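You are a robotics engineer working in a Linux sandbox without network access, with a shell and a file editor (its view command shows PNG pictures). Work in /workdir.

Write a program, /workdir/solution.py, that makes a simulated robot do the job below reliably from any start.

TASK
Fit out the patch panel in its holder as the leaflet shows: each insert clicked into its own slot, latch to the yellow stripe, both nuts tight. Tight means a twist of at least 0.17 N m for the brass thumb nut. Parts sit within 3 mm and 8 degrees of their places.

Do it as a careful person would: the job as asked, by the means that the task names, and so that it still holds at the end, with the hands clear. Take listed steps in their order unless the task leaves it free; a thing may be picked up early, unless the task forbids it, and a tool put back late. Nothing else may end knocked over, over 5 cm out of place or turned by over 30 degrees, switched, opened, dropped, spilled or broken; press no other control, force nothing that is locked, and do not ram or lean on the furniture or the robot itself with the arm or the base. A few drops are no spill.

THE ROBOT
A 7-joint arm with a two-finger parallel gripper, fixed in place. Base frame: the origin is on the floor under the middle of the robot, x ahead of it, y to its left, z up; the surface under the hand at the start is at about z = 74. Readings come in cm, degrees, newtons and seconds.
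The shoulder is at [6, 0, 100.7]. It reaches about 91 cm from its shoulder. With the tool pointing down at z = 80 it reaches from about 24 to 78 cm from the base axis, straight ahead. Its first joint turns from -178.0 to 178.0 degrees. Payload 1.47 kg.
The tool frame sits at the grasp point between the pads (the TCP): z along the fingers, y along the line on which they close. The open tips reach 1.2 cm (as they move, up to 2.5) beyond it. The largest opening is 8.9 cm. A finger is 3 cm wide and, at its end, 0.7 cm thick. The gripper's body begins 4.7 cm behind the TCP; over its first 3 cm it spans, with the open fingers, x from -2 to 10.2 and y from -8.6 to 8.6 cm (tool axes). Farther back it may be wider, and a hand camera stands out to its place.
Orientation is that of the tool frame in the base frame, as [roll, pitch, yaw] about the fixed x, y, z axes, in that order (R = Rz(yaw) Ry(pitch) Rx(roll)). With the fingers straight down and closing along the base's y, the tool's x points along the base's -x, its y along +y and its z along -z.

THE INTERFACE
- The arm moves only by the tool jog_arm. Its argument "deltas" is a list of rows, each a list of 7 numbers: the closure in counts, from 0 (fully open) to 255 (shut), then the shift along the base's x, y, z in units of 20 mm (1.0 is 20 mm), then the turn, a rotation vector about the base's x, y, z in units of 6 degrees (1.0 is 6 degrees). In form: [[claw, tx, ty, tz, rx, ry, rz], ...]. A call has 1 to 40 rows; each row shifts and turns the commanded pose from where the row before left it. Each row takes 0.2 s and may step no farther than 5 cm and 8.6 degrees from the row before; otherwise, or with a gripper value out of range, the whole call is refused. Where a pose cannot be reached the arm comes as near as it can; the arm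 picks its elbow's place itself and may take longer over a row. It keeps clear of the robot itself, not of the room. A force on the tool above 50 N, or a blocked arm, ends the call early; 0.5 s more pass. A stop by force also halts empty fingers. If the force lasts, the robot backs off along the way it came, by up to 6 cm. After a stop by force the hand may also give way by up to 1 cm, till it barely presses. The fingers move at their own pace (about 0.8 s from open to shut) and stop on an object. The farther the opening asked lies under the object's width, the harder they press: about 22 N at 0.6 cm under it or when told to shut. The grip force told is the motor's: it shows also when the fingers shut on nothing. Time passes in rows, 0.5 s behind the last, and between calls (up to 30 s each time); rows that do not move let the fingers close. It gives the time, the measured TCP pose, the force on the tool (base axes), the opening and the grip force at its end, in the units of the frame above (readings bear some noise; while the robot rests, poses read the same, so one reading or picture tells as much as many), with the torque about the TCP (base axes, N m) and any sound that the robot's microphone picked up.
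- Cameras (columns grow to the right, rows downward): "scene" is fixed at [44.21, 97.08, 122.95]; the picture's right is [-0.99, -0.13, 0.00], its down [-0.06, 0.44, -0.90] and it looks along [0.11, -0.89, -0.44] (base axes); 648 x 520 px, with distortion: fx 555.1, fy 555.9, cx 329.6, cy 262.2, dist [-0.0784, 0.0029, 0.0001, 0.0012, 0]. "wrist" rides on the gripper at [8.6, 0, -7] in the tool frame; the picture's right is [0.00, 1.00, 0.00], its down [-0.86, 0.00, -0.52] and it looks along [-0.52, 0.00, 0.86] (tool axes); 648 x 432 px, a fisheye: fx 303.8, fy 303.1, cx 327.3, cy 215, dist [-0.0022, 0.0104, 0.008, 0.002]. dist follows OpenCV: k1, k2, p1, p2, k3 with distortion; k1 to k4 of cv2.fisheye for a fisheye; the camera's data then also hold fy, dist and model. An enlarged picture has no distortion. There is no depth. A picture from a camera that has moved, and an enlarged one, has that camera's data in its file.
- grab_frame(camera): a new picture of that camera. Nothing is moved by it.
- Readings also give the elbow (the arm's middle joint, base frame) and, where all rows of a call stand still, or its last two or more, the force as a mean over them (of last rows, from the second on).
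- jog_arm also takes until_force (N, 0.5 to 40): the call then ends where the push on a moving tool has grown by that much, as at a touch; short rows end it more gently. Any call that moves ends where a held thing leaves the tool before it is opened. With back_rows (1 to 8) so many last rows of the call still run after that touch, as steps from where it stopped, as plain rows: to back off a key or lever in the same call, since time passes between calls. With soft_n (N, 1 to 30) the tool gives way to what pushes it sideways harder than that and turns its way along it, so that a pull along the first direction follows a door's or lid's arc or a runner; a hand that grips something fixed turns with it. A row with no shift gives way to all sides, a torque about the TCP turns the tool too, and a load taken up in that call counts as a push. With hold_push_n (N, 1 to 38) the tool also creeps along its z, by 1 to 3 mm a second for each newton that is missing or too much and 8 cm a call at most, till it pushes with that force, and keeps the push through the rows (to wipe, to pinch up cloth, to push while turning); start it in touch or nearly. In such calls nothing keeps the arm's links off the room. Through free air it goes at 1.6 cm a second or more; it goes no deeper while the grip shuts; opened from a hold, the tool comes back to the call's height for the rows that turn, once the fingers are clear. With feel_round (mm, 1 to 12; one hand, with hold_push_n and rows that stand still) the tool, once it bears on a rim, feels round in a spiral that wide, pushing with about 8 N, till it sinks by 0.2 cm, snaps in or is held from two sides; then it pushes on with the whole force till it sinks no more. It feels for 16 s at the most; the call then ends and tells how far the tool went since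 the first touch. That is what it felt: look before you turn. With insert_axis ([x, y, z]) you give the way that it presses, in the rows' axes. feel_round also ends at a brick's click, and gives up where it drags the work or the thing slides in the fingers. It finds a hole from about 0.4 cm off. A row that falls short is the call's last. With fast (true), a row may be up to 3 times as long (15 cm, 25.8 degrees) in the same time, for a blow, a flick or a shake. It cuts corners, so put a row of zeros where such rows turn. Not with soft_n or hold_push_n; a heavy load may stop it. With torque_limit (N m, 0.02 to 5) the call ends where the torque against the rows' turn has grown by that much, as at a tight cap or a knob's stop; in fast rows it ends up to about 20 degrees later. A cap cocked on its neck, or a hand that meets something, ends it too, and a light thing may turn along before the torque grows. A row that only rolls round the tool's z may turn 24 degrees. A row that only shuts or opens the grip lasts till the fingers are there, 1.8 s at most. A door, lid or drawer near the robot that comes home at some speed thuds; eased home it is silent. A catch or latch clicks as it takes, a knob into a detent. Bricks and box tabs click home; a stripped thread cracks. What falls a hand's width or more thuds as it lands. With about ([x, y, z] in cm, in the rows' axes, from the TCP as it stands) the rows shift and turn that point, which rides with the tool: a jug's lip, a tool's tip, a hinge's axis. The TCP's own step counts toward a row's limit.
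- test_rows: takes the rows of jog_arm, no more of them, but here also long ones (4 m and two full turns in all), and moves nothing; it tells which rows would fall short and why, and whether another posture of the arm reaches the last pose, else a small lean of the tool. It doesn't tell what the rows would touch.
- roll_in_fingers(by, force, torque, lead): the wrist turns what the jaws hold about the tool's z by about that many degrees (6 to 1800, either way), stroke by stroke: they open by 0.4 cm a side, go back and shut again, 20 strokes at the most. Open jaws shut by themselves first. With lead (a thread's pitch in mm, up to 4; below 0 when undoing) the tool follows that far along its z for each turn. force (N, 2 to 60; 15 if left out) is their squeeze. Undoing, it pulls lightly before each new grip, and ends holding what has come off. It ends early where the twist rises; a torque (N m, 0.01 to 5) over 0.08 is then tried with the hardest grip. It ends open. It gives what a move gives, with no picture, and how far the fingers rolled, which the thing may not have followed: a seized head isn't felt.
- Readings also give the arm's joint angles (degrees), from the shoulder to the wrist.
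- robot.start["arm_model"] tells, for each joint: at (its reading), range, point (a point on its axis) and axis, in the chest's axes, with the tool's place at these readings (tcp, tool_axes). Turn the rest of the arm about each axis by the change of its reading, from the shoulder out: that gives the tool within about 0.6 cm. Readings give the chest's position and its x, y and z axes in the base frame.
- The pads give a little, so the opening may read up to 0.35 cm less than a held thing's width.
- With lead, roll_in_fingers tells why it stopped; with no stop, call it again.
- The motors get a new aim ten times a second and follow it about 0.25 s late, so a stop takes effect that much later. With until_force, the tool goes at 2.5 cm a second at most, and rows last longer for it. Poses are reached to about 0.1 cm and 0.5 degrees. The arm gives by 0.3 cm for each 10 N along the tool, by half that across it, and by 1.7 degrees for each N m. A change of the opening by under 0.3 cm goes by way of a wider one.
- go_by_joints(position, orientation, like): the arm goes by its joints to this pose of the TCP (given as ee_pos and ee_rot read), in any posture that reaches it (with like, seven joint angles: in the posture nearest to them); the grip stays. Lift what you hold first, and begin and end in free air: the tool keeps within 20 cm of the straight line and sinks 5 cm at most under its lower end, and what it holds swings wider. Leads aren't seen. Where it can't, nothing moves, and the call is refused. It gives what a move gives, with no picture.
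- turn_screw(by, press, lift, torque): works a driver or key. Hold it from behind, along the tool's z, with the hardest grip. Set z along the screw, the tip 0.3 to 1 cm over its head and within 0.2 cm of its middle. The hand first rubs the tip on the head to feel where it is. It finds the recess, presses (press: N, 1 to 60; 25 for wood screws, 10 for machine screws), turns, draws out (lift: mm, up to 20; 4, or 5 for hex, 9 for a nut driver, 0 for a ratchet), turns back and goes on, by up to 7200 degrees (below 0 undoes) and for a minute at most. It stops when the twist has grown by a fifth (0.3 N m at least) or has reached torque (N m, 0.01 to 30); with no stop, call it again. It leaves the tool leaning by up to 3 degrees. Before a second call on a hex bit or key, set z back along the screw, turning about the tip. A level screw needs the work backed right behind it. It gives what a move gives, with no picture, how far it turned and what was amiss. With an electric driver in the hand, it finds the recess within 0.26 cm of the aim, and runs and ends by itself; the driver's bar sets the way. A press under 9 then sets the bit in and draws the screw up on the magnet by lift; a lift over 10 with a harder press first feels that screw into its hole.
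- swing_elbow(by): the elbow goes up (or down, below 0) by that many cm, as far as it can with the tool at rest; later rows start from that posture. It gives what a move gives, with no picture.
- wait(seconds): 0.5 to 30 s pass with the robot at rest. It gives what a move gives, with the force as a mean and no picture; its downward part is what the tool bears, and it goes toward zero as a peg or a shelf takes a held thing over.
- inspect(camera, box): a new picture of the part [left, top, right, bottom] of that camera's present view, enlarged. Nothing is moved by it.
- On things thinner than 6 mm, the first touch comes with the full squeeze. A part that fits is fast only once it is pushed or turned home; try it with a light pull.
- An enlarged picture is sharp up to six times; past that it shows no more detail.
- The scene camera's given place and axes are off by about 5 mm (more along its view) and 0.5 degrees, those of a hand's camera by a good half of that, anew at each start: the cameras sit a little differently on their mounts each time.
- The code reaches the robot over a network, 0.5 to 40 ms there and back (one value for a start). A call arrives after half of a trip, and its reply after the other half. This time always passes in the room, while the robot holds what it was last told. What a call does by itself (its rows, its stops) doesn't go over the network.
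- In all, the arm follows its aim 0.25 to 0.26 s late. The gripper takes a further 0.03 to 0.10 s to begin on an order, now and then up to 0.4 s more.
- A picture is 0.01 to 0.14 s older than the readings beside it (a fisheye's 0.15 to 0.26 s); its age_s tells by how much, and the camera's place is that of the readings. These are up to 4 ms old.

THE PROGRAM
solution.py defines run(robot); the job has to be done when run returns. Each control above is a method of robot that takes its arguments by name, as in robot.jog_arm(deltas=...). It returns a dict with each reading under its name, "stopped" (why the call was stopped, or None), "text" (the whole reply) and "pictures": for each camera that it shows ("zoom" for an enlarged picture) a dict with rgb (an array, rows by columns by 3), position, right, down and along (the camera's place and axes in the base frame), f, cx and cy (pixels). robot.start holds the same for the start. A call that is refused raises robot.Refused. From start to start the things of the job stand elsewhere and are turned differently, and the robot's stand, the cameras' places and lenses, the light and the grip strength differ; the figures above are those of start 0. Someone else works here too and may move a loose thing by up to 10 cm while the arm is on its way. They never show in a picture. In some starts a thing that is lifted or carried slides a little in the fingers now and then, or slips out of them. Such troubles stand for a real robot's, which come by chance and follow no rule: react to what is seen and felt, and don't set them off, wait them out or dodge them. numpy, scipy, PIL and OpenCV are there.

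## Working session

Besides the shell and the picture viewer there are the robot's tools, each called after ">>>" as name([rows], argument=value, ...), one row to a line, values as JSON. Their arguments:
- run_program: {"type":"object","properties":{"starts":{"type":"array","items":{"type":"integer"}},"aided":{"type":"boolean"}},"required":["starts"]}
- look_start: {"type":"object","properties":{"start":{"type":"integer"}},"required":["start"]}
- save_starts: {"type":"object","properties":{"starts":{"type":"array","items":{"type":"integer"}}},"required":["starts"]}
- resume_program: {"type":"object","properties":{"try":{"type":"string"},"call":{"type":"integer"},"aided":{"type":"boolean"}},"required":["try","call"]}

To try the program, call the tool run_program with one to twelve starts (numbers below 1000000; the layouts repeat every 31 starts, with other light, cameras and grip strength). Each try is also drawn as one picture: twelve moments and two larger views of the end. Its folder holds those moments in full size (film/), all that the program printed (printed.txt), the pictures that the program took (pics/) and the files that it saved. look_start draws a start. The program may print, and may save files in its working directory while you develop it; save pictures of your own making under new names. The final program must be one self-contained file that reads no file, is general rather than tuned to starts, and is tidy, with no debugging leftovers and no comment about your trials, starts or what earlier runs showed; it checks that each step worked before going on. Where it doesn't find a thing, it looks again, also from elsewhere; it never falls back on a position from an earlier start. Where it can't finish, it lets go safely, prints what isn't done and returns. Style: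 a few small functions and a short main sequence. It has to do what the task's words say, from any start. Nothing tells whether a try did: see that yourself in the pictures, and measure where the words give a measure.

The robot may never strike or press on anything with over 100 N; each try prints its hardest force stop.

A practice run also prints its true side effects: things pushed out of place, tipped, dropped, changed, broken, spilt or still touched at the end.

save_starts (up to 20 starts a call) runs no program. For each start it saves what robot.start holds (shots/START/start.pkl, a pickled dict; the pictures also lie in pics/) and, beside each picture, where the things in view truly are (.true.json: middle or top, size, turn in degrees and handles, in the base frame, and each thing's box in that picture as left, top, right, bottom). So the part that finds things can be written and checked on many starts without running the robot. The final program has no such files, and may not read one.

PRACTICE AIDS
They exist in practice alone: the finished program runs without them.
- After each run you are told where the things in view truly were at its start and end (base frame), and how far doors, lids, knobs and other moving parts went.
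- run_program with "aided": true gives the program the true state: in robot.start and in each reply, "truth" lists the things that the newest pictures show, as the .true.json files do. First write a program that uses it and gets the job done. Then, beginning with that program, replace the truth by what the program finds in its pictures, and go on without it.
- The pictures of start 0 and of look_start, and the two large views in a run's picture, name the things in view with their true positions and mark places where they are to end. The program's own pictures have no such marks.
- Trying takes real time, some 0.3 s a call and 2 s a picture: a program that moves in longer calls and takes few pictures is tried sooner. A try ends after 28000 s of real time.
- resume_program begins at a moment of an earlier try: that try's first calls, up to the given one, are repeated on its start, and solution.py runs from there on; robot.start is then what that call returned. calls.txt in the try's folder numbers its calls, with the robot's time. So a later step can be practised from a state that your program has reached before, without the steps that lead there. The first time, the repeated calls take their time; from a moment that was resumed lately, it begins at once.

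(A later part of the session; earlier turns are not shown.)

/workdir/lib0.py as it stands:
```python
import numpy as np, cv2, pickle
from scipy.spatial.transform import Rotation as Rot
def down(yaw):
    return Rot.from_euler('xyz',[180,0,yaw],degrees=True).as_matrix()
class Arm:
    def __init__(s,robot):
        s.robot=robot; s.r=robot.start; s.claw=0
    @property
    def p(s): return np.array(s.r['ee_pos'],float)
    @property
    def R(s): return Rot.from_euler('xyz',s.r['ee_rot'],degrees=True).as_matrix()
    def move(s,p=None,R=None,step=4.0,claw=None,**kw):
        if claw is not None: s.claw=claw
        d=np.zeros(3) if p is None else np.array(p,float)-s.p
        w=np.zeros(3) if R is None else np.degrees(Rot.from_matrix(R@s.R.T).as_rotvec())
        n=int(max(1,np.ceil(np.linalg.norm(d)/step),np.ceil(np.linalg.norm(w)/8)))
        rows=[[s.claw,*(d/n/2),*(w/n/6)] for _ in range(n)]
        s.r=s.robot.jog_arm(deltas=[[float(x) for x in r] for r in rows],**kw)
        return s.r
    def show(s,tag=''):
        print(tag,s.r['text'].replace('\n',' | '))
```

```bash
cd /workdir; ls -R runs/004_start1; cat runs/004_start1/printed.txt | cut -c1-400 | head -40; cat runs/004_start1/calls.txt
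```

```text
runs/004_start1:
calls.txt
film
film.png
pics
printed.txt
solution.py

runs/004_start1/film:
00_0s.png
01_0s.png
02_0s.png
03_0s.png
04_0s.png
05_0s.png
06_4s.png
07_4s.png
08_4s.png
09_4s.png
10_4s.png
11_4s.png

runs/004_start1/pics:
000_scene.json
000_scene.png
000_wrist.json
000_wrist.png
001_zoom.json
001_zoom.png
003_wrist.json
003_wrist.png
005_wrist.json
005_wrist.png
006_zoom.json
006_zoom.png
007_zoom.json
007_zoom.png
008_zoom.json
008_zoom.png
009_zoom.json
009_zoom.png
010_zoom.json
010_zoom.png
dict_keys(['stopped', 'text', 'time_s', 'ee_pos', 'ee_rot', 'ft_force', 'ft_torque', 'width', 'gripper_force', 'joint angles', 'elbow', 'chest position', 'chest axes', 'truth', 'pictures', 'arm_model'])
{'name': 'cable bar', 'centre': [53.7, 15.7, 74.5], 'size': [24.6, 1.4, 1.0], 'yaw': 9.0, 'tilt': 0, 'foot_top_z': [74.0, 75.0]}
{'name': 'long spacer', 'centre': [57.1, 37.0, 75.8], 'size': [1.4, 1.4, 3.6], 'yaw': -138.0, 'tilt': 0, 'foot_top_z': [74.0, 77.6]}
{'name': 'long spacer', 'centre': [64.0, -7.2, 75.8], 'size': [1.4, 1.4, 3.6], 'yaw': -107.0, 'tilt': 0, 'foot_top_z': [74.0, 77.6]}
{'name': 'blue keystone jack', 'centre': [80.4, 22.1, 75.6], 'size': [1.7, 2.3, 3.3], 'yaw': 165.0, 'tilt': 0, 'foot_top_z': [74.0, 77.3]}
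{'name': 'yellow keystone jack', 'centre': [50.5, 6.3, 75.6], 'size': [1.7, 2.3, 3.3], 'yaw': -64.0, 'tilt': 0, 'foot_top_z': [74.0, 77.3]}
{'name': 'blank insert', 'centre': [80.0, 14.5, 75.2], 'size': [1.7, 2.3, 2.5], 'yaw': -41.0, 'tilt': 0, 'foot_top_z': [74.0, 76.5]}
{'name': 'red keystone jack', 'centre': [76.9, 37.1, 75.6], 'size': [1.7, 2.3, 3.3], 'yaw': 110.0, 'tilt': 0, 'foot_top_z': [74.0, 77.3]}
{'name': 'green keystone jack', 'centre': [65.0, 3.5, 75.6], 'size': [1.7, 2.3, 3.3], 'yaw': 117.0, 'tilt': 0, 'foot_top_z': [74.0, 77.3]}
{'name': 'white keystone jack', 'centre': [80.5, 8.4, 75.6], 'size': [1.7, 2.3, 3.3], 'yaw': 161.0, 'tilt': 0, 'foot_top_z': [74.0, 77.3]}
{'name': 'blank insert', 'centre': [64.5, 24.7, 75.2], 'size': [1.7, 2.3, 2.5], 'yaw': -94.0, 'tilt': 0, 'foot_top_z': [74.0, 76.5]}
{'name': 'orange keystone jack', 'centre': [62.7, 9.1, 75.6], 'size': [1.7, 2.3, 3.3], 'yaw': 30.0, 'tilt': 0, 'foot_top_z': [74.0, 77.3]}
{'name': 'brass thumb nut', 'centre': [66.5, 32.5, 74.7], 'size': [2.4, 2.4, 1.4], 'yaw': -169.0, 'tilt': 0, 'foot_top_z': [74.0, 75.4]}
{'name': 'brass thumb nut', 'centre': [82.0, -6.3, 74.7], 'size': [2.4, 2.4, 1.4], 'yaw': 70.0, 'tilt': 0, 'foot_top_z': [74.0, 75.4]}
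{'name': 'patch panel', 'centre': [72.5, 11.0, 78.6], 'size': [25.4, 4.4, 6.8], 'yaw': -90.0, 'tilt': 0, 'foot_top_z': [75.2, 82.0]}
2.11 times; it has an f, cx and cy of its own
{'position': array([ 15.07,  82.57, 114.32]), 'right': array([-0.8409, -0.5413,  0.    ]), 'down': array([-0.1616,  0.2511, -0.9544]), 'along': array([ 0.5166, -0.8025, -0.2986]), 'f': 1298.6, 'cx': 725.9, 'cy': 264.6, 'age_s': 0.025} (520, 648, 3)
 time_s: 2.1 | ee_pos: [69.95, 10.85, 99.88] | ee_rot: [-180.0, -0.1, -179.9] | ft_force: [0.0, 0.4, -0.5] | ft_torque: [-0.01, 0.0, -0.01] | width: 8.88 | gripper_force: 0.1 | joint angles: [161.2, -51.8, -117.6, 54.5, -44.2, 93.6, -152.6] | elbow: [30.83, -3.38, 116.72] | joints allow a turn about the tool's z of: [330.0, -20.0] | chest position: [-0.0, 0.01, 100.7] | chest axes: [[1.0, 0.0001, 
dict_keys(['stopped', 'text', 'time_s', 'ee_pos', 'ee_rot', 'ft_force', 'ft_torque', 'width', 'gripper_force', 'joint angles', 'elbow', "joints allow a turn about the tool's z of", 'chest position', 'chest axes', 'truth', 'pictures']) dict_keys([])
taken dict_keys(['stopped', 'text', 'taken', 'truth', 'pictures'])
 time_s: 3.6 | ee_pos: [72.08, 11.03, 100.02] | ee_rot: [-179.9, 35.0, -179.9] | ft_force: [0.5, 0.8, -0.5] | ft_torque: [-0.01, -0.03, -0.02] | width: 8.88 | gripper_force: 0.0 | joint angles: [135.9, -34.3, -113.2, 100.0, -61.3, 41.5, -131.5] | elbow: [22.48, -9.29, 123.82] | joints allow a turn about the tool's z of: [320.0, -50.0] | chest position: [-0.01, -0.0, 100.7] | chest axes: [[1.0, 0.0
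1.74 times; it has an f, cx and cy of its own
{'position': array([ 61.  ,  11.04, 100.81]), 'right': array([-9.0e-04,  1.0e+00, -1.5e-03]), 'down': array([0.4028, 0.0017, 0.9153]), 'along': array([ 9.153e-01,  3.000e-04, -4.028e-01]), 'f': 527.4, 'cx': 317.2, 'cy': 323.8, 'age_s': 0.189} (648, 648, 3)
3.49 times; it has an f, cx and cy of its own
{'position': array([ 61.  ,  11.05, 100.81]), 'right': array([-0.0012,  1.    , -0.0014]), 'down': array([0.4029, 0.0017, 0.9152]), 'along': array([ 9.152e-01,  5.000e-04, -4.029e-01]), 'f': 1060.2, 'cx': 637.9, 'cy': 566.4, 'age_s': 0.209} (648, 648, 3)
3.52 times; it has an f, cx and cy of its own
{'position': array([ 61.  ,  11.05, 100.81]), 'right': array([-0.0012,  1.    , -0.0014]), 'down': array([0.4028, 0.0017, 0.9153]), 'along': array([ 9.153e-01,  6.000e-04, -4.028e-01]), 'f': 1069.6, 'cx': 27.1, 'cy': 567.1, 'age_s': 0.196} (648, 648, 3)
3.55 times; it has an f, cx and cy of its own
{'position': array([ 61.  ,  11.05, 100.82]), 'right': array([-0.0013,  1.    , -0.0013]), 'down': array([0.4027, 0.0017, 0.9153]), 'along': array([ 9.153e-01,  7.000e-04, -4.027e-01]), 'f': 1079.2, 'cx': 637.7, 'cy': 160.2, 'age_s': 0.206} (648, 648, 3)
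3.58 times; it has an f, cx and cy of its own
{'position': array([ 61.  ,  11.06, 100.84]), 'right': array([-0.0013,  1.    , -0.0012]), 'down': array([0.4023, 0.0015, 0.9155]), 'along': array([ 9.155e-01,  8.000e-04, -4.023e-01]), 'f': 1088.1, 'cx': 27.0, 'cy': 159.7, 'age_s': 0.179} (648, 648, 3)
1 0.1 s inspect
2 2.1 s jog_arm
3 2.1 s grab_frame
4 3.6 s jog_arm
5 3.6 s grab_frame
6 3.7 s inspect
7 3.7 s inspect
8 3.7 s inspect
9 3.7 s inspect
10 3.8 s inspect
```

View /workdir/runs/004_start1/pics/005_wrist.png

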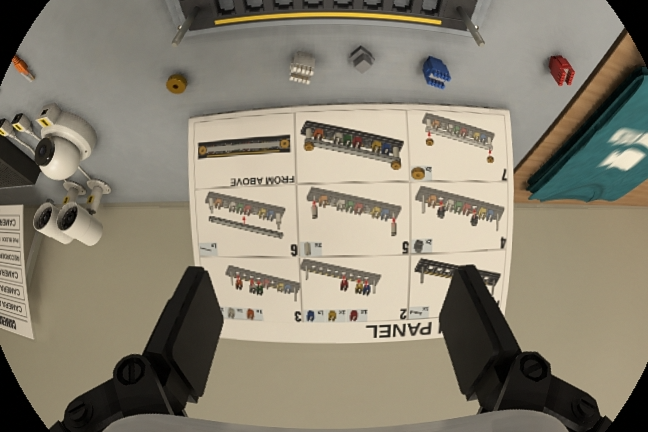

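View /workdir/runs/004_start1/pics/006_zoom.png

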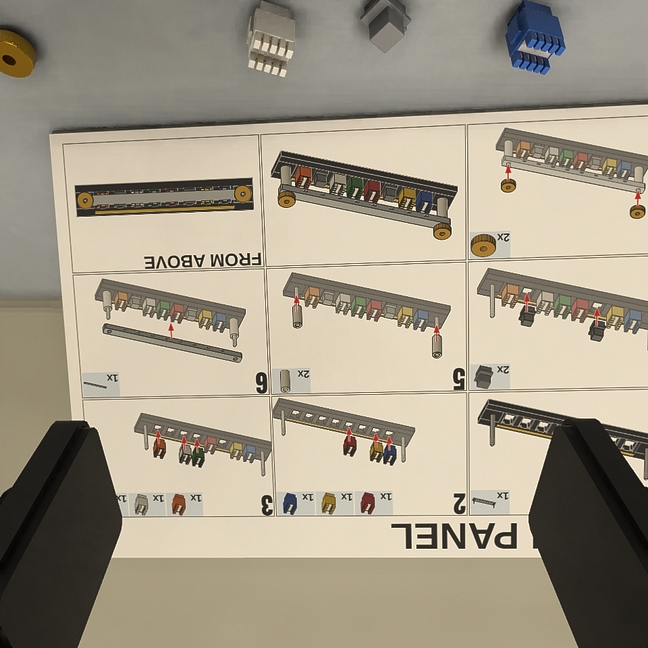

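View /workdir/runs/004_start1/film.png

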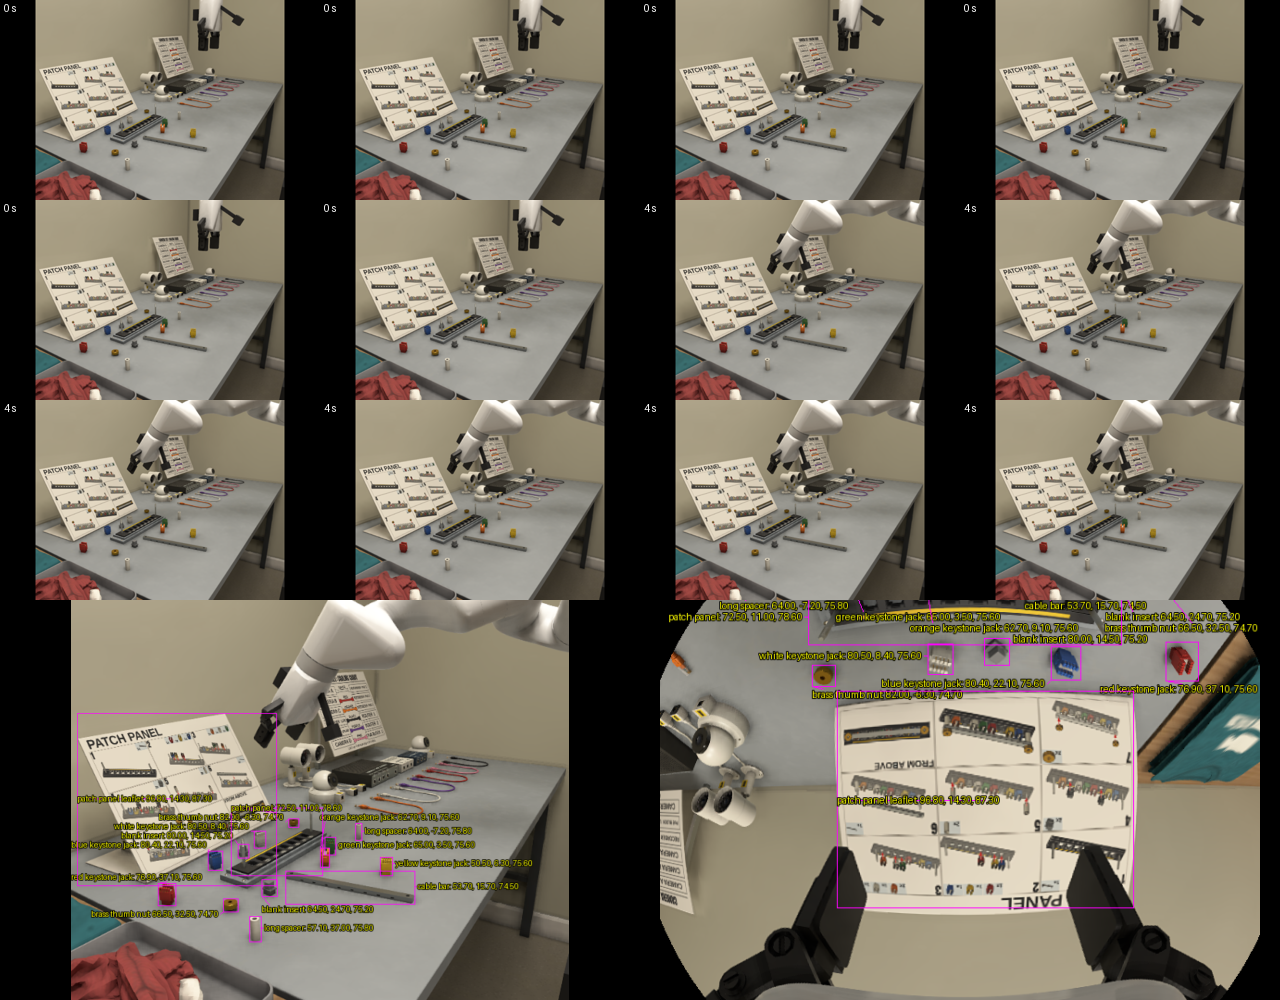

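```bash
cd /workdir; cat lib0.py > solution.py; cat >> solution.py <<'E'
def run(robot):
    a=Arm(robot)
    a.move([70,11,100],down(180))
    R=Rot.from_euler('y',-35,degrees=True).as_matrix()@down(180)
    a.move([72,14,104],R); a.show()
    a.move([78,14,104],R); a.show()
    robot.wait(seconds=1)
    g=robot.grab_frame(camera='wrist')
    cam=g['pictures']['wrist']
    K=np.array([[cam['f'],0,cam['cx']],[0,cam['fy'],cam['cy']],[0,0,1]])
    Rc=np.array([cam['right'],cam['down'],cam['along']])
    c=np.array([96.8,14.3,87.3]); u=np.array([np.cos(np.radians(-87)),np.sin(np.radians(-87)),0]); n=np.array([-u[1],u[0],0])
    v=n*np.cos(np.radians(60))+np.array([0,0,np.sin(np.radians(60))])
    for j in (1,0,-1):
      for i in (-1,0,1):
        P=c+u*i*12.7+v*(j*8.7-1.5)
        q=Rc@(P-cam['position'])
        px=cv2.fisheye.projectPoints(q.reshape(1,1,3),np.zeros(3),np.zeros(3),K,np.array(cam['dist']))[0].ravel()
        b=[px[0]-72,px[1]-60,px[0]+72,px[1]+60]
        b=[int(max(0,b[0])),int(max(0,b[1])),int(min(648,b[2])),int(min(432,b[3]))]
        z=robot.inspect(camera='wrist',box=b)
        cv2.imwrite(f'cell_{1-j}{i+1}.png',z['pictures']['zoom']['rgb'][::-1,::-1,::-1])
E
```

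```text
(no output)
```

>>> run_program(starts=[1], aided=true)

```text
start 1: the program ran to its end; ended at 7 s after 14 calls; force stops 0; side effects: none; picture: runs/005_start1/film.png
truly, at the start (base frame, cm): cable bar middle [53.7, 15.7, 74.5], turned 9.0 degrees; long spacer middle [57.1, 37.0, 75.8], turned -138.0 degrees; long spacer middle [64.0, -7.2, 75.8], turned -107.0 degrees; blue keystone jack middle [80.4, 22.1, 75.6], turned 165.0 degrees; yellow keystone jack middle [50.5, 6.3, 75.6], turned -64.0 degrees; blank insert middle [80.0, 14.5, 75.2], turned -41.0 degrees; red keystone jack middle [76.9, 37.1, 75.6], turned 110.0 degrees; green keystone jack middle [65.0, 3.5, 75.6], turned 117.0 degrees; white keystone jack middle [80.5, 8.4, 75.6], turned 161.0 degrees; blank insert middle [64.5, 24.7, 75.2], turned -94.0 degrees; orange keystone jack middle [62.7, 9.1, 75.6], turned 30.0 degrees; brass thumb nut middle [66.5, 32.5, 74.7], turned -169.0 degrees; brass thumb nut middle [82.0, -6.3, 74.7], turned 70.0 degrees; patch panel middle [72.5, 11.0, 78.6], turned -90.0 degrees
truly, at the end (base frame, cm): cable bar middle [53.7, 15.7, 74.5], turned 9.0 degrees; long spacer middle [57.1, 37.0, 75.8], turned -138.0 degrees; long spacer middle [64.0, -7.2, 75.8], turned -107.0 degrees; blue keystone jack middle [80.4, 22.1, 75.6], turned 165.0 degrees; yellow keystone jack middle [50.5, 6.3, 75.6], turned -64.0 degrees; blank insert middle [80.0, 14.5, 75.2], turned -41.0 degrees; red keystone jack middle [76.9, 37.1, 75.6], turned 110.0 degrees; green keystone jack middle [65.0, 3.5, 75.6], turned 117.0 degrees; white keystone jack middle [80.5, 8.4, 75.6], turned 161.0 degrees; blank insert middle [64.5, 24.7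, 75.2], turned -94.0 degrees; orange keystone jack middle [62.7, 9.1, 75.6], turned 30.0 degrees; brass thumb nut middle [66.5, 32.5, 74.7], turned -169.0 degrees; brass thumb nut middle [82.0, -6.3, 74.7], turned 70.0 degrees; patch panel leaflet middle [96.8, 14.3, 87.3], turned -87.0 degrees; patch panel middle [72.5, 11.0, 78.6], turned -90.0 degrees
 time_s: 3.8 | ee_pos: [71.98, 14.09, 104.06] | ee_rot: [179.9, 35.0, 179.7] | ft_force: [0.3, -0.1, 0.3] | ft_torque: [0.0, 0.01, -0.02] | width: 8.88 | gripper_force: 0.1 | joint angles: [139.6, -33.2, -111.2, 94.9, -58.1, 47.5, -132.2] | elbow: [22.81, -7.75, 124.21] | joints allow a turn about the tool's z of: [320.0, -40.0] | chest position: [-0.01, -0.0, 100.7] | chest axes: [[1.0, 0.0, 0.0], [0.0, 1.0, 0.0], [0.0, 0.0, 1.0]]
 time_s: 4.7 | ee_pos: [78.06, 13.96, 103.93] | ee_rot: [-179.8, 35.0, -179.6] | ft_force: [-0.6, 0.4, 0.5] | ft_torque: [-0.01, 0.01, 0.0] | width: 8.88 | gripper_force: 0.0 | joint angles: [152.5, -43.1, -118.6, 77.5, -60.5, 52.5, -138.1] | elbow: [27.32, -6.15, 120.51] | joints allow a turn about the tool's z of: [320.0, -40.0] | chest position: [-0.02, -0.0, 100.7] | chest axes: [[1.0, 0.0, 0.0], [0.0, 1.0, 0.0], [0.0, 0.0, 1.0]]
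```

```bash
cd /workdir; ls runs/005_start1; python3 -c "
import cv2,numpy as np
d='runs/005_start1/'
cv2.imwrite('tmp/leaf.png',np.vstack([np.hstack([cv2.imread(d+f'cell_{j}{i}.png') for i in range(3)]) for j in range(3)]))"
```

```text
calls.txt
cell_00.png
cell_01.png
cell_02.png
cell_10.png
cell_11.png
cell_12.png
cell_20.png
cell_21.png
cell_22.png
film
film.png
pics
printed.txt
solution.py
```

View /workdir/tmp/leaf.png

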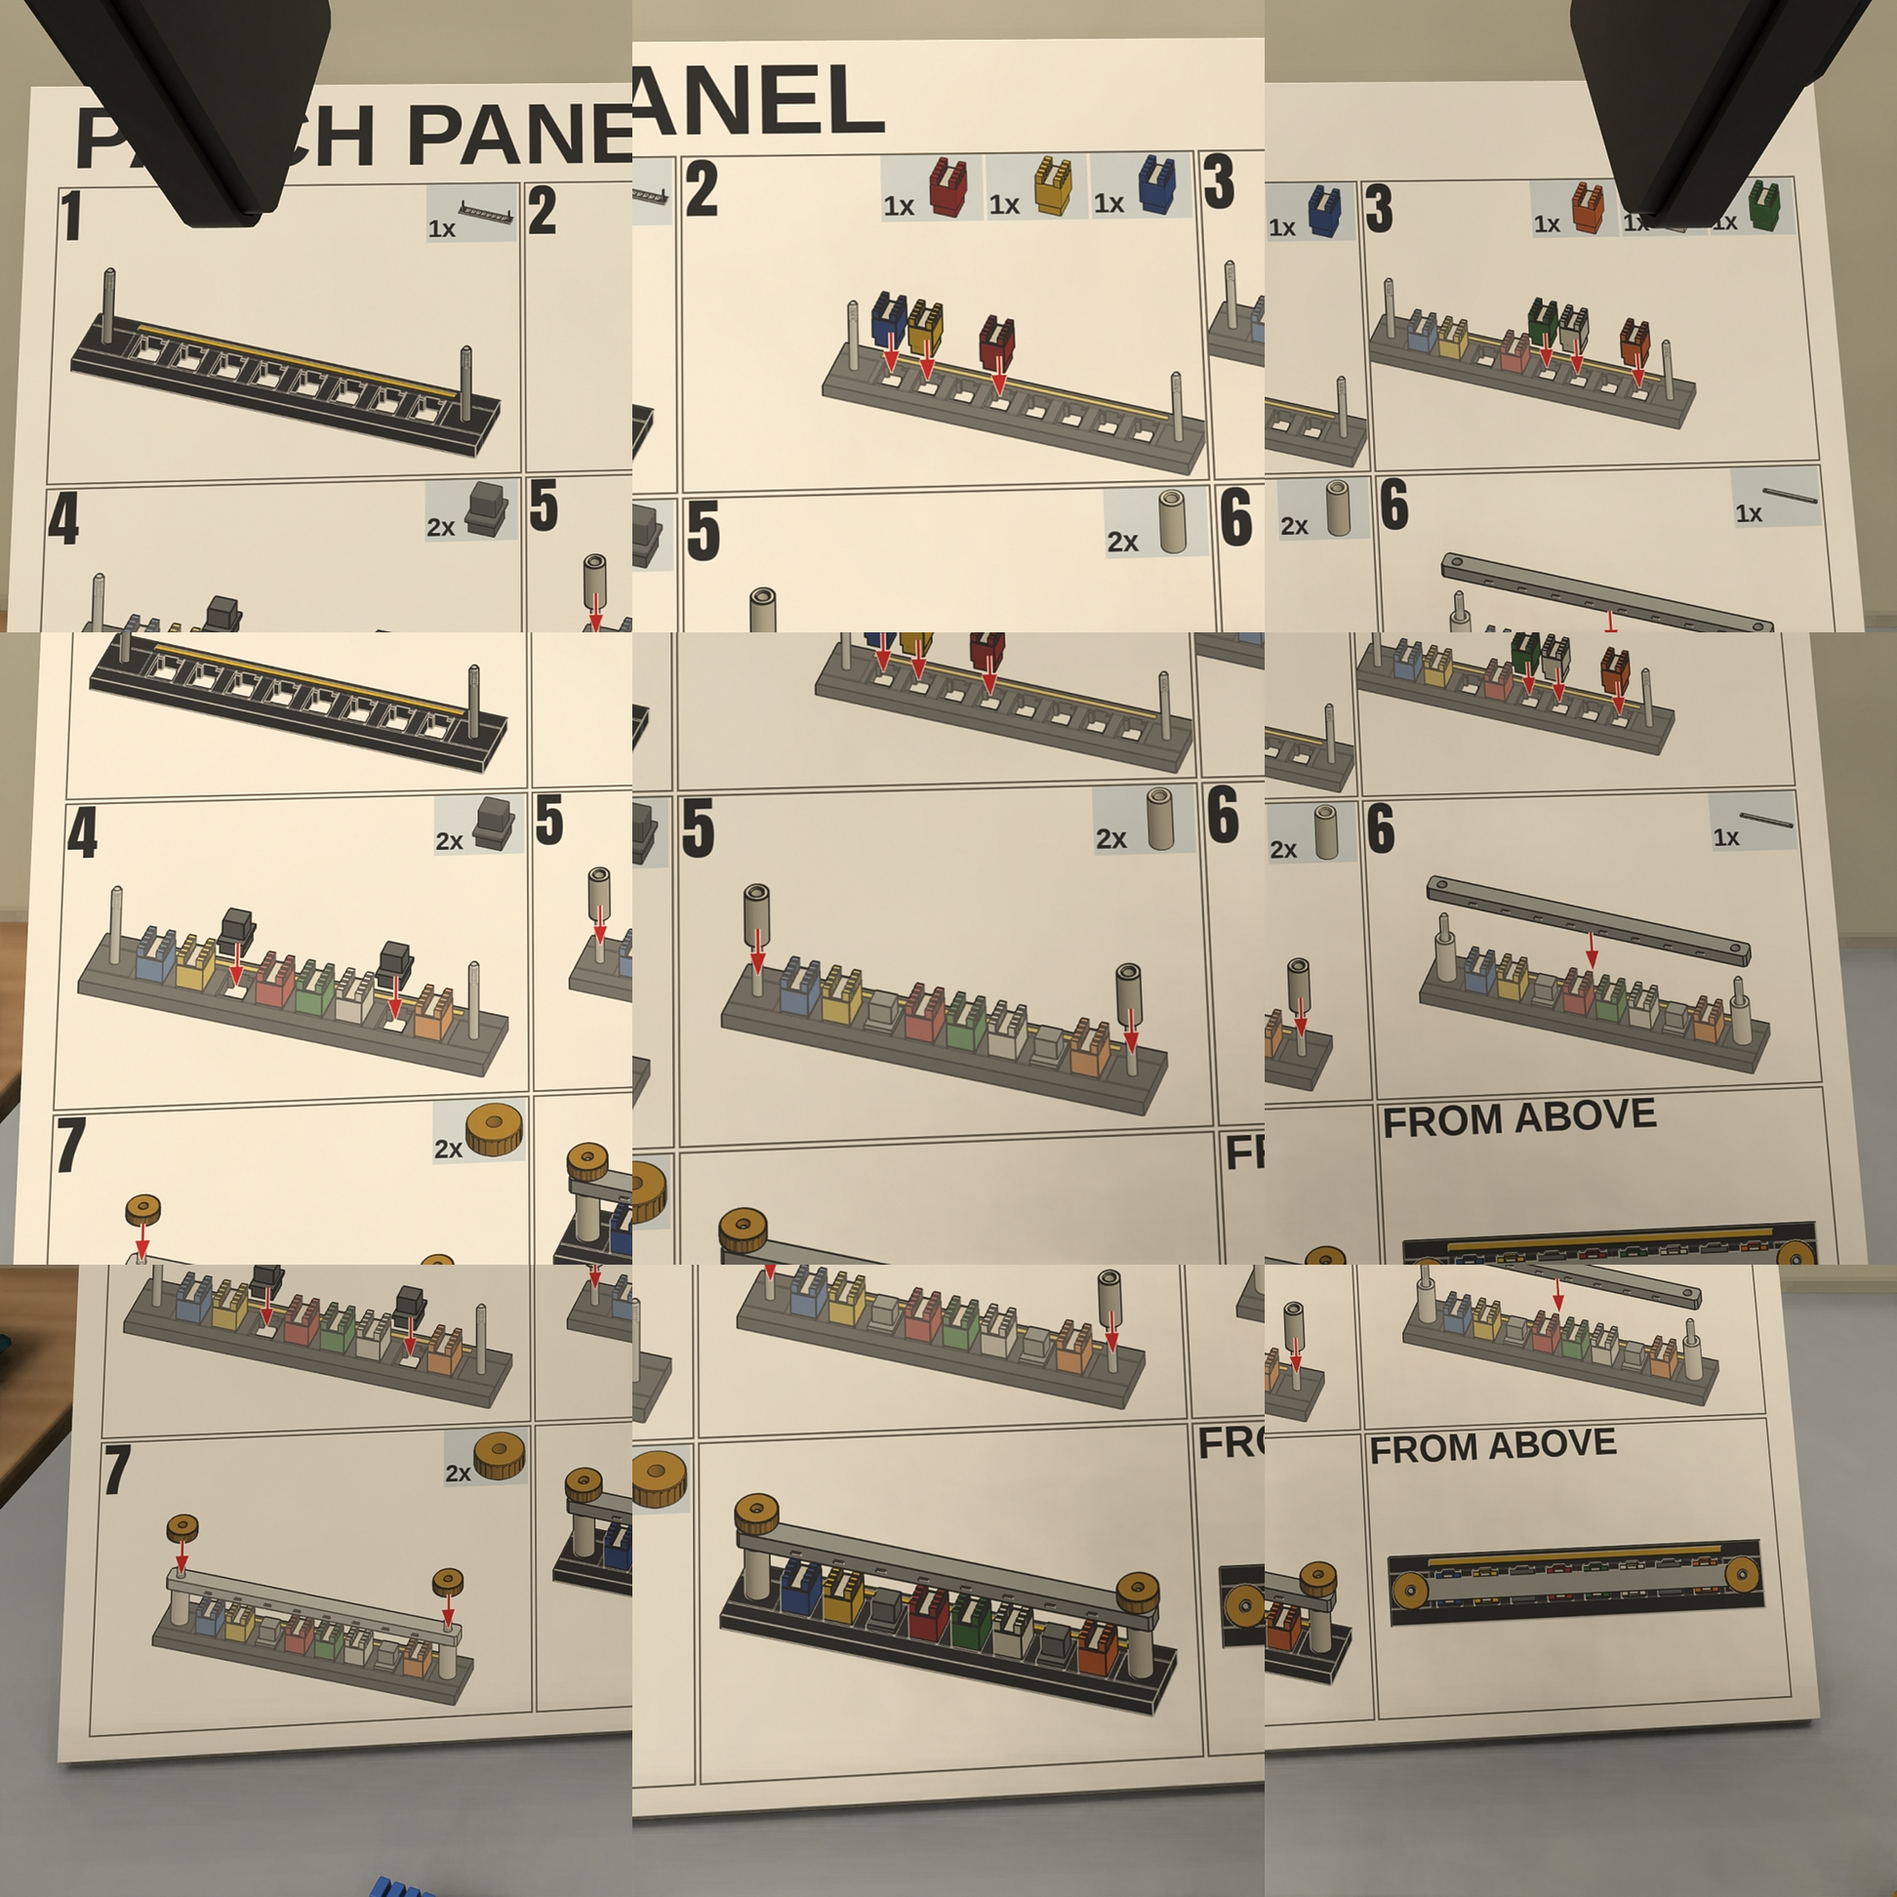

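```bash
cd /workdir; cat >> lib0.py <<'E'
CAMP=np.array([8.6,0,-7.0])
def project(cam,P):
    Rc=np.array([cam['right'],cam['down'],cam['along']])
    q=(np.atleast_2d(P)-cam['position'])@Rc.T
    if cam.get('model')=='fisheye':
        K=np.array([[cam['f'],0,cam['cx']],[0,cam['fy'],cam['cy']],[0,0,1]])
        return cv2.fisheye.projectPoints(q.reshape(-1,1,3),np.zeros(3),np.zeros(3),K,np.array(cam['dist']))[0].reshape(-1,2)
    return q[:,:2]/q[:,2:]*cam['f']+[cam['cx'],cam['cy']]
def wcam(a):
    c=dict(a.robot.start['pictures']['wrist']); R=a.R
    if not hasattr(a,'cm'):
        s=a.robot.start; R0=Rot.from_euler('xyz',s['ee_rot'],degrees=True).as_matrix()
        a.cm=[R0.T@(c['position']-np.array(s['ee_pos']))]+[R0.T@c[k] for k in('right','down','along')]
    c['position']=a.p+R@a.cm[0]
    for k,v in zip(('right','down','along'),a.cm[1:]): c[k]=R@v
    return c
def zoom(a,P,half=54):
    px=project(wcam(a),P)[0]
    x=int(np.clip(px[0]-half,0,648-2*half)); y=int(np.clip(px[1]-half,0,432-2*half))
    return a.robot.inspect(camera='wrist',box=[x,y,x+2*half,y+2*half])
E
cat lib0.py > solution.py; cat >> solution.py <<'E'
def run(robot):
    a=Arm(robot)
    def look(P,yaw,tag,h=81.5,tilt=0,back=0):
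        R=Rot.from_euler('z',yaw-180,degrees=True).as_matrix()@Rot.from_euler('y',-tilt,degrees=True).as_matrix()@down(180)
        f=np.array([np.cos(np.radians(yaw-180)),np.sin(np.radians(yaw-180)),0])
        a.move(np.array([P[0],P[1],h])-back*f,R); r=robot.wait(seconds=0.6); a.r=r
        z=zoom(a,P); print(tag,r['ee_pos'],r['ee_rot'],r["joints allow a turn about the tool's z of"] if "joints allow a turn about the tool's z of" in r else '',z['text'])
        cv2.imwrite(tag+'.png',z['pictures']['zoom']['rgb'][:,:,::-1])
    P=[50.5,6.3,75.6]
    a.move([50.5,6.3,90])
    for k,y in enumerate((-64+270,-64+225,-64+180,-64+135,-64+90)):
        look(P,y,f'y{k}',h=80,back=4)
    look(P,26,'y5',h=80,back=-7)
    a.move([50.5,6.3,90],down(100))
    a.move([64.5,24.7,90],down(176))
    P=[64.5,24.7,75.2]
    for k,y in enumerate((176,131,86)):
        look(P,y,f'b{k}',h=80,back=4)
    a.move([64,24,90],down(180))
    look([72.5,17,76],180,'p0',h=85,back=0)
    look([72.5,21,78],180,'p1',h=85,back=3)
    look([72.5,17,76],180,'p2',h=85,back=-8)
    robot.grab_frame(camera='wrist')
E
```

```text
(no output)
```

>>> run_program(starts=[1])

```text
start 1: the program ran to its end; ended at 41 s after 41 calls; force stops 0; side effects: none; picture: runs/006_start1/film.png
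truly, at the start (base frame, cm): cable bar middle [53.7, 15.7, 74.5], turned 9.0 degrees; long spacer middle [57.1, 37.0, 75.8], turned -138.0 degrees; long spacer middle [64.0, -7.2, 75.8], turned -107.0 degrees; blue keystone jack middle [80.4, 22.1, 75.6], turned 165.0 degrees; yellow keystone jack middle [50.5, 6.3, 75.6], turned -64.0 degrees; blank insert middle [80.0, 14.5, 75.2], turned -41.0 degrees; red keystone jack middle [76.9, 37.1, 75.6], turned 110.0 degrees; green keystone jack middle [65.0, 3.5, 75.6], turned 117.0 degrees; white keystone jack middle [80.5, 8.4, 75.6], turned 161.0 degrees; blank insert middle [64.5, 24.7, 75.2], turned -94.0 degrees; orange keystone jack middle [62.7, 9.1, 75.6], turned 30.0 degrees; brass thumb nut middle [66.5, 32.5, 74.7], turned -169.0 degrees; brass thumb nut middle [82.0, -6.3, 74.7], turned 70.0 degrees; patch panel middle [72.5, 11.0, 78.6], turned -90.0 degrees
truly, at the end (base frame, cm): cable bar middle [53.7, 15.7, 74.5], turned 9.0 degrees; long spacer middle [57.1, 37.0, 75.8], turned -138.0 degrees; long spacer middle [64.0, -7.2, 75.8], turned -107.0 degrees; blue keystone jack middle [80.4, 22.1, 75.6], turned 165.0 degrees; yellow keystone jack middle [50.5, 6.3, 75.6], turned -64.0 degrees; blank insert middle [80.0, 14.5, 75.2], turned -41.0 degrees; red keystone jack middle [76.9, 37.1, 75.6], turned 110.0 degrees; green keystone jack middle [65.0, 3.5, 75.6], turned 117.0 degrees; white keystone jack middle [80.5, 8.4, 75.6], turned 161.0 degrees; blank insert middle [64.5, 24.7, 75.2], turned -94.0 degrees; orange keystone jack middle [62.7, 9.1, 75.6], turned 30.0 degrees; brass thumb nut middle [66.5, 32.5, 74.7], turned -169.0 degrees; brass thumb nut middle [82.0, -6.3, 74.7], turned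 70.0 degrees; patch panel middle [72.5, 11.0, 78.6], turned -90.0 degrees; patch panel leaflet middle [96.8, 14.3, 87.3], turned -87.0 degrees
y0 [46.62, 4.74, 80.09] [179.9, 0.0, -154.2]  5.33 times; it has an f, cx and cy of its own
y1 [46.79, 7.47, 79.89] [-179.8, 0.4, 161.1]  5.35 times; it has an f, cx and cy of its own
y2 [48.74, 9.94, 80.01] [179.9, -0.2, 116.0]  5.34 times; it has an f, cx and cy of its own
y3 [51.84, 10.06, 80.0] [-180.0, 0.1, 71.0]  5.35 times; it has an f, cx and cy of its own
y4 [54.1, 8.04, 79.97] [179.8, 0.1, 26.0]  5.35 times; it has an f, cx and cy of its own
y5 [44.18, 3.23, 79.97] [-179.8, 0.0, 26.0]  4.87 times; it has an f, cx and cy of its own
b0 [60.21, 24.93, 79.95] [-180.0, 0.0, 175.9]  5.36 times; it has an f, cx and cy of its own
b1 [62.09, 27.61, 80.2] [-179.9, -0.1, 131.2]  5.46 times; it has an f, cx and cy of its own
b2 [64.85, 28.73, 79.97] [-179.8, 0.1, 85.8]  5.39 times; it has an f, cx and cy of its own
p0 [72.53, 17.04, 84.96] [-179.8, 0.1, 180.0]  5.83 times; it has an f, cx and cy of its own
p1 [69.52, 21.02, 84.96] [179.7, -0.2, 179.8]  5.72 times; it has an f, cx and cy of its own
p2 [74.29, 19.19, 84.85] [179.8, -0.2, 179.9]  5.61 times; it has an f, cx and cy of its own
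```

```bash
cd /workdir; cat > sheet.py <<'E'
import sys,cv2,numpy as np,os
def sheet(files,out,n=3,size=None):
    L=[]
    for f in files:
        a=cv2.imread(f)
        if size: a=cv2.resize(a,(size,int(size*a.shape[0]/a.shape[1])),interpolation=cv2.INTER_AREA)
        a=np.ascontiguousarray(a); cv2.putText(a,os.path.basename(f)[:-4],(5,18),0,0.6,(255,0,255),2); L.append(a)
    H=max(a.shape[0] for a in L);W=max(a.shape[1] for a in L)
    L=[np.pad(a,((0,H-a.shape[0]),(0,W-a.shape[1]),(0,0))) for a in L]
    while len(L)%n: L.append(L[0]*0)
    cv2.imwrite(out,np.vstack([np.hstack(L[i:i+n]) for i in range(0,len(L),n)]))
if __name__=='__main__':
    sheet(sys.argv[4:],sys.argv[1],int(sys.argv[2]),int(sys.argv[3]))
E
d=runs/006_start1; python3 sheet.py tmp/a.png 3 0 $d/y?.png;  python3 sheet.py tmp/b.png 3 0 $d/b?.png $d/p?.png
```

```text
(no output)
```

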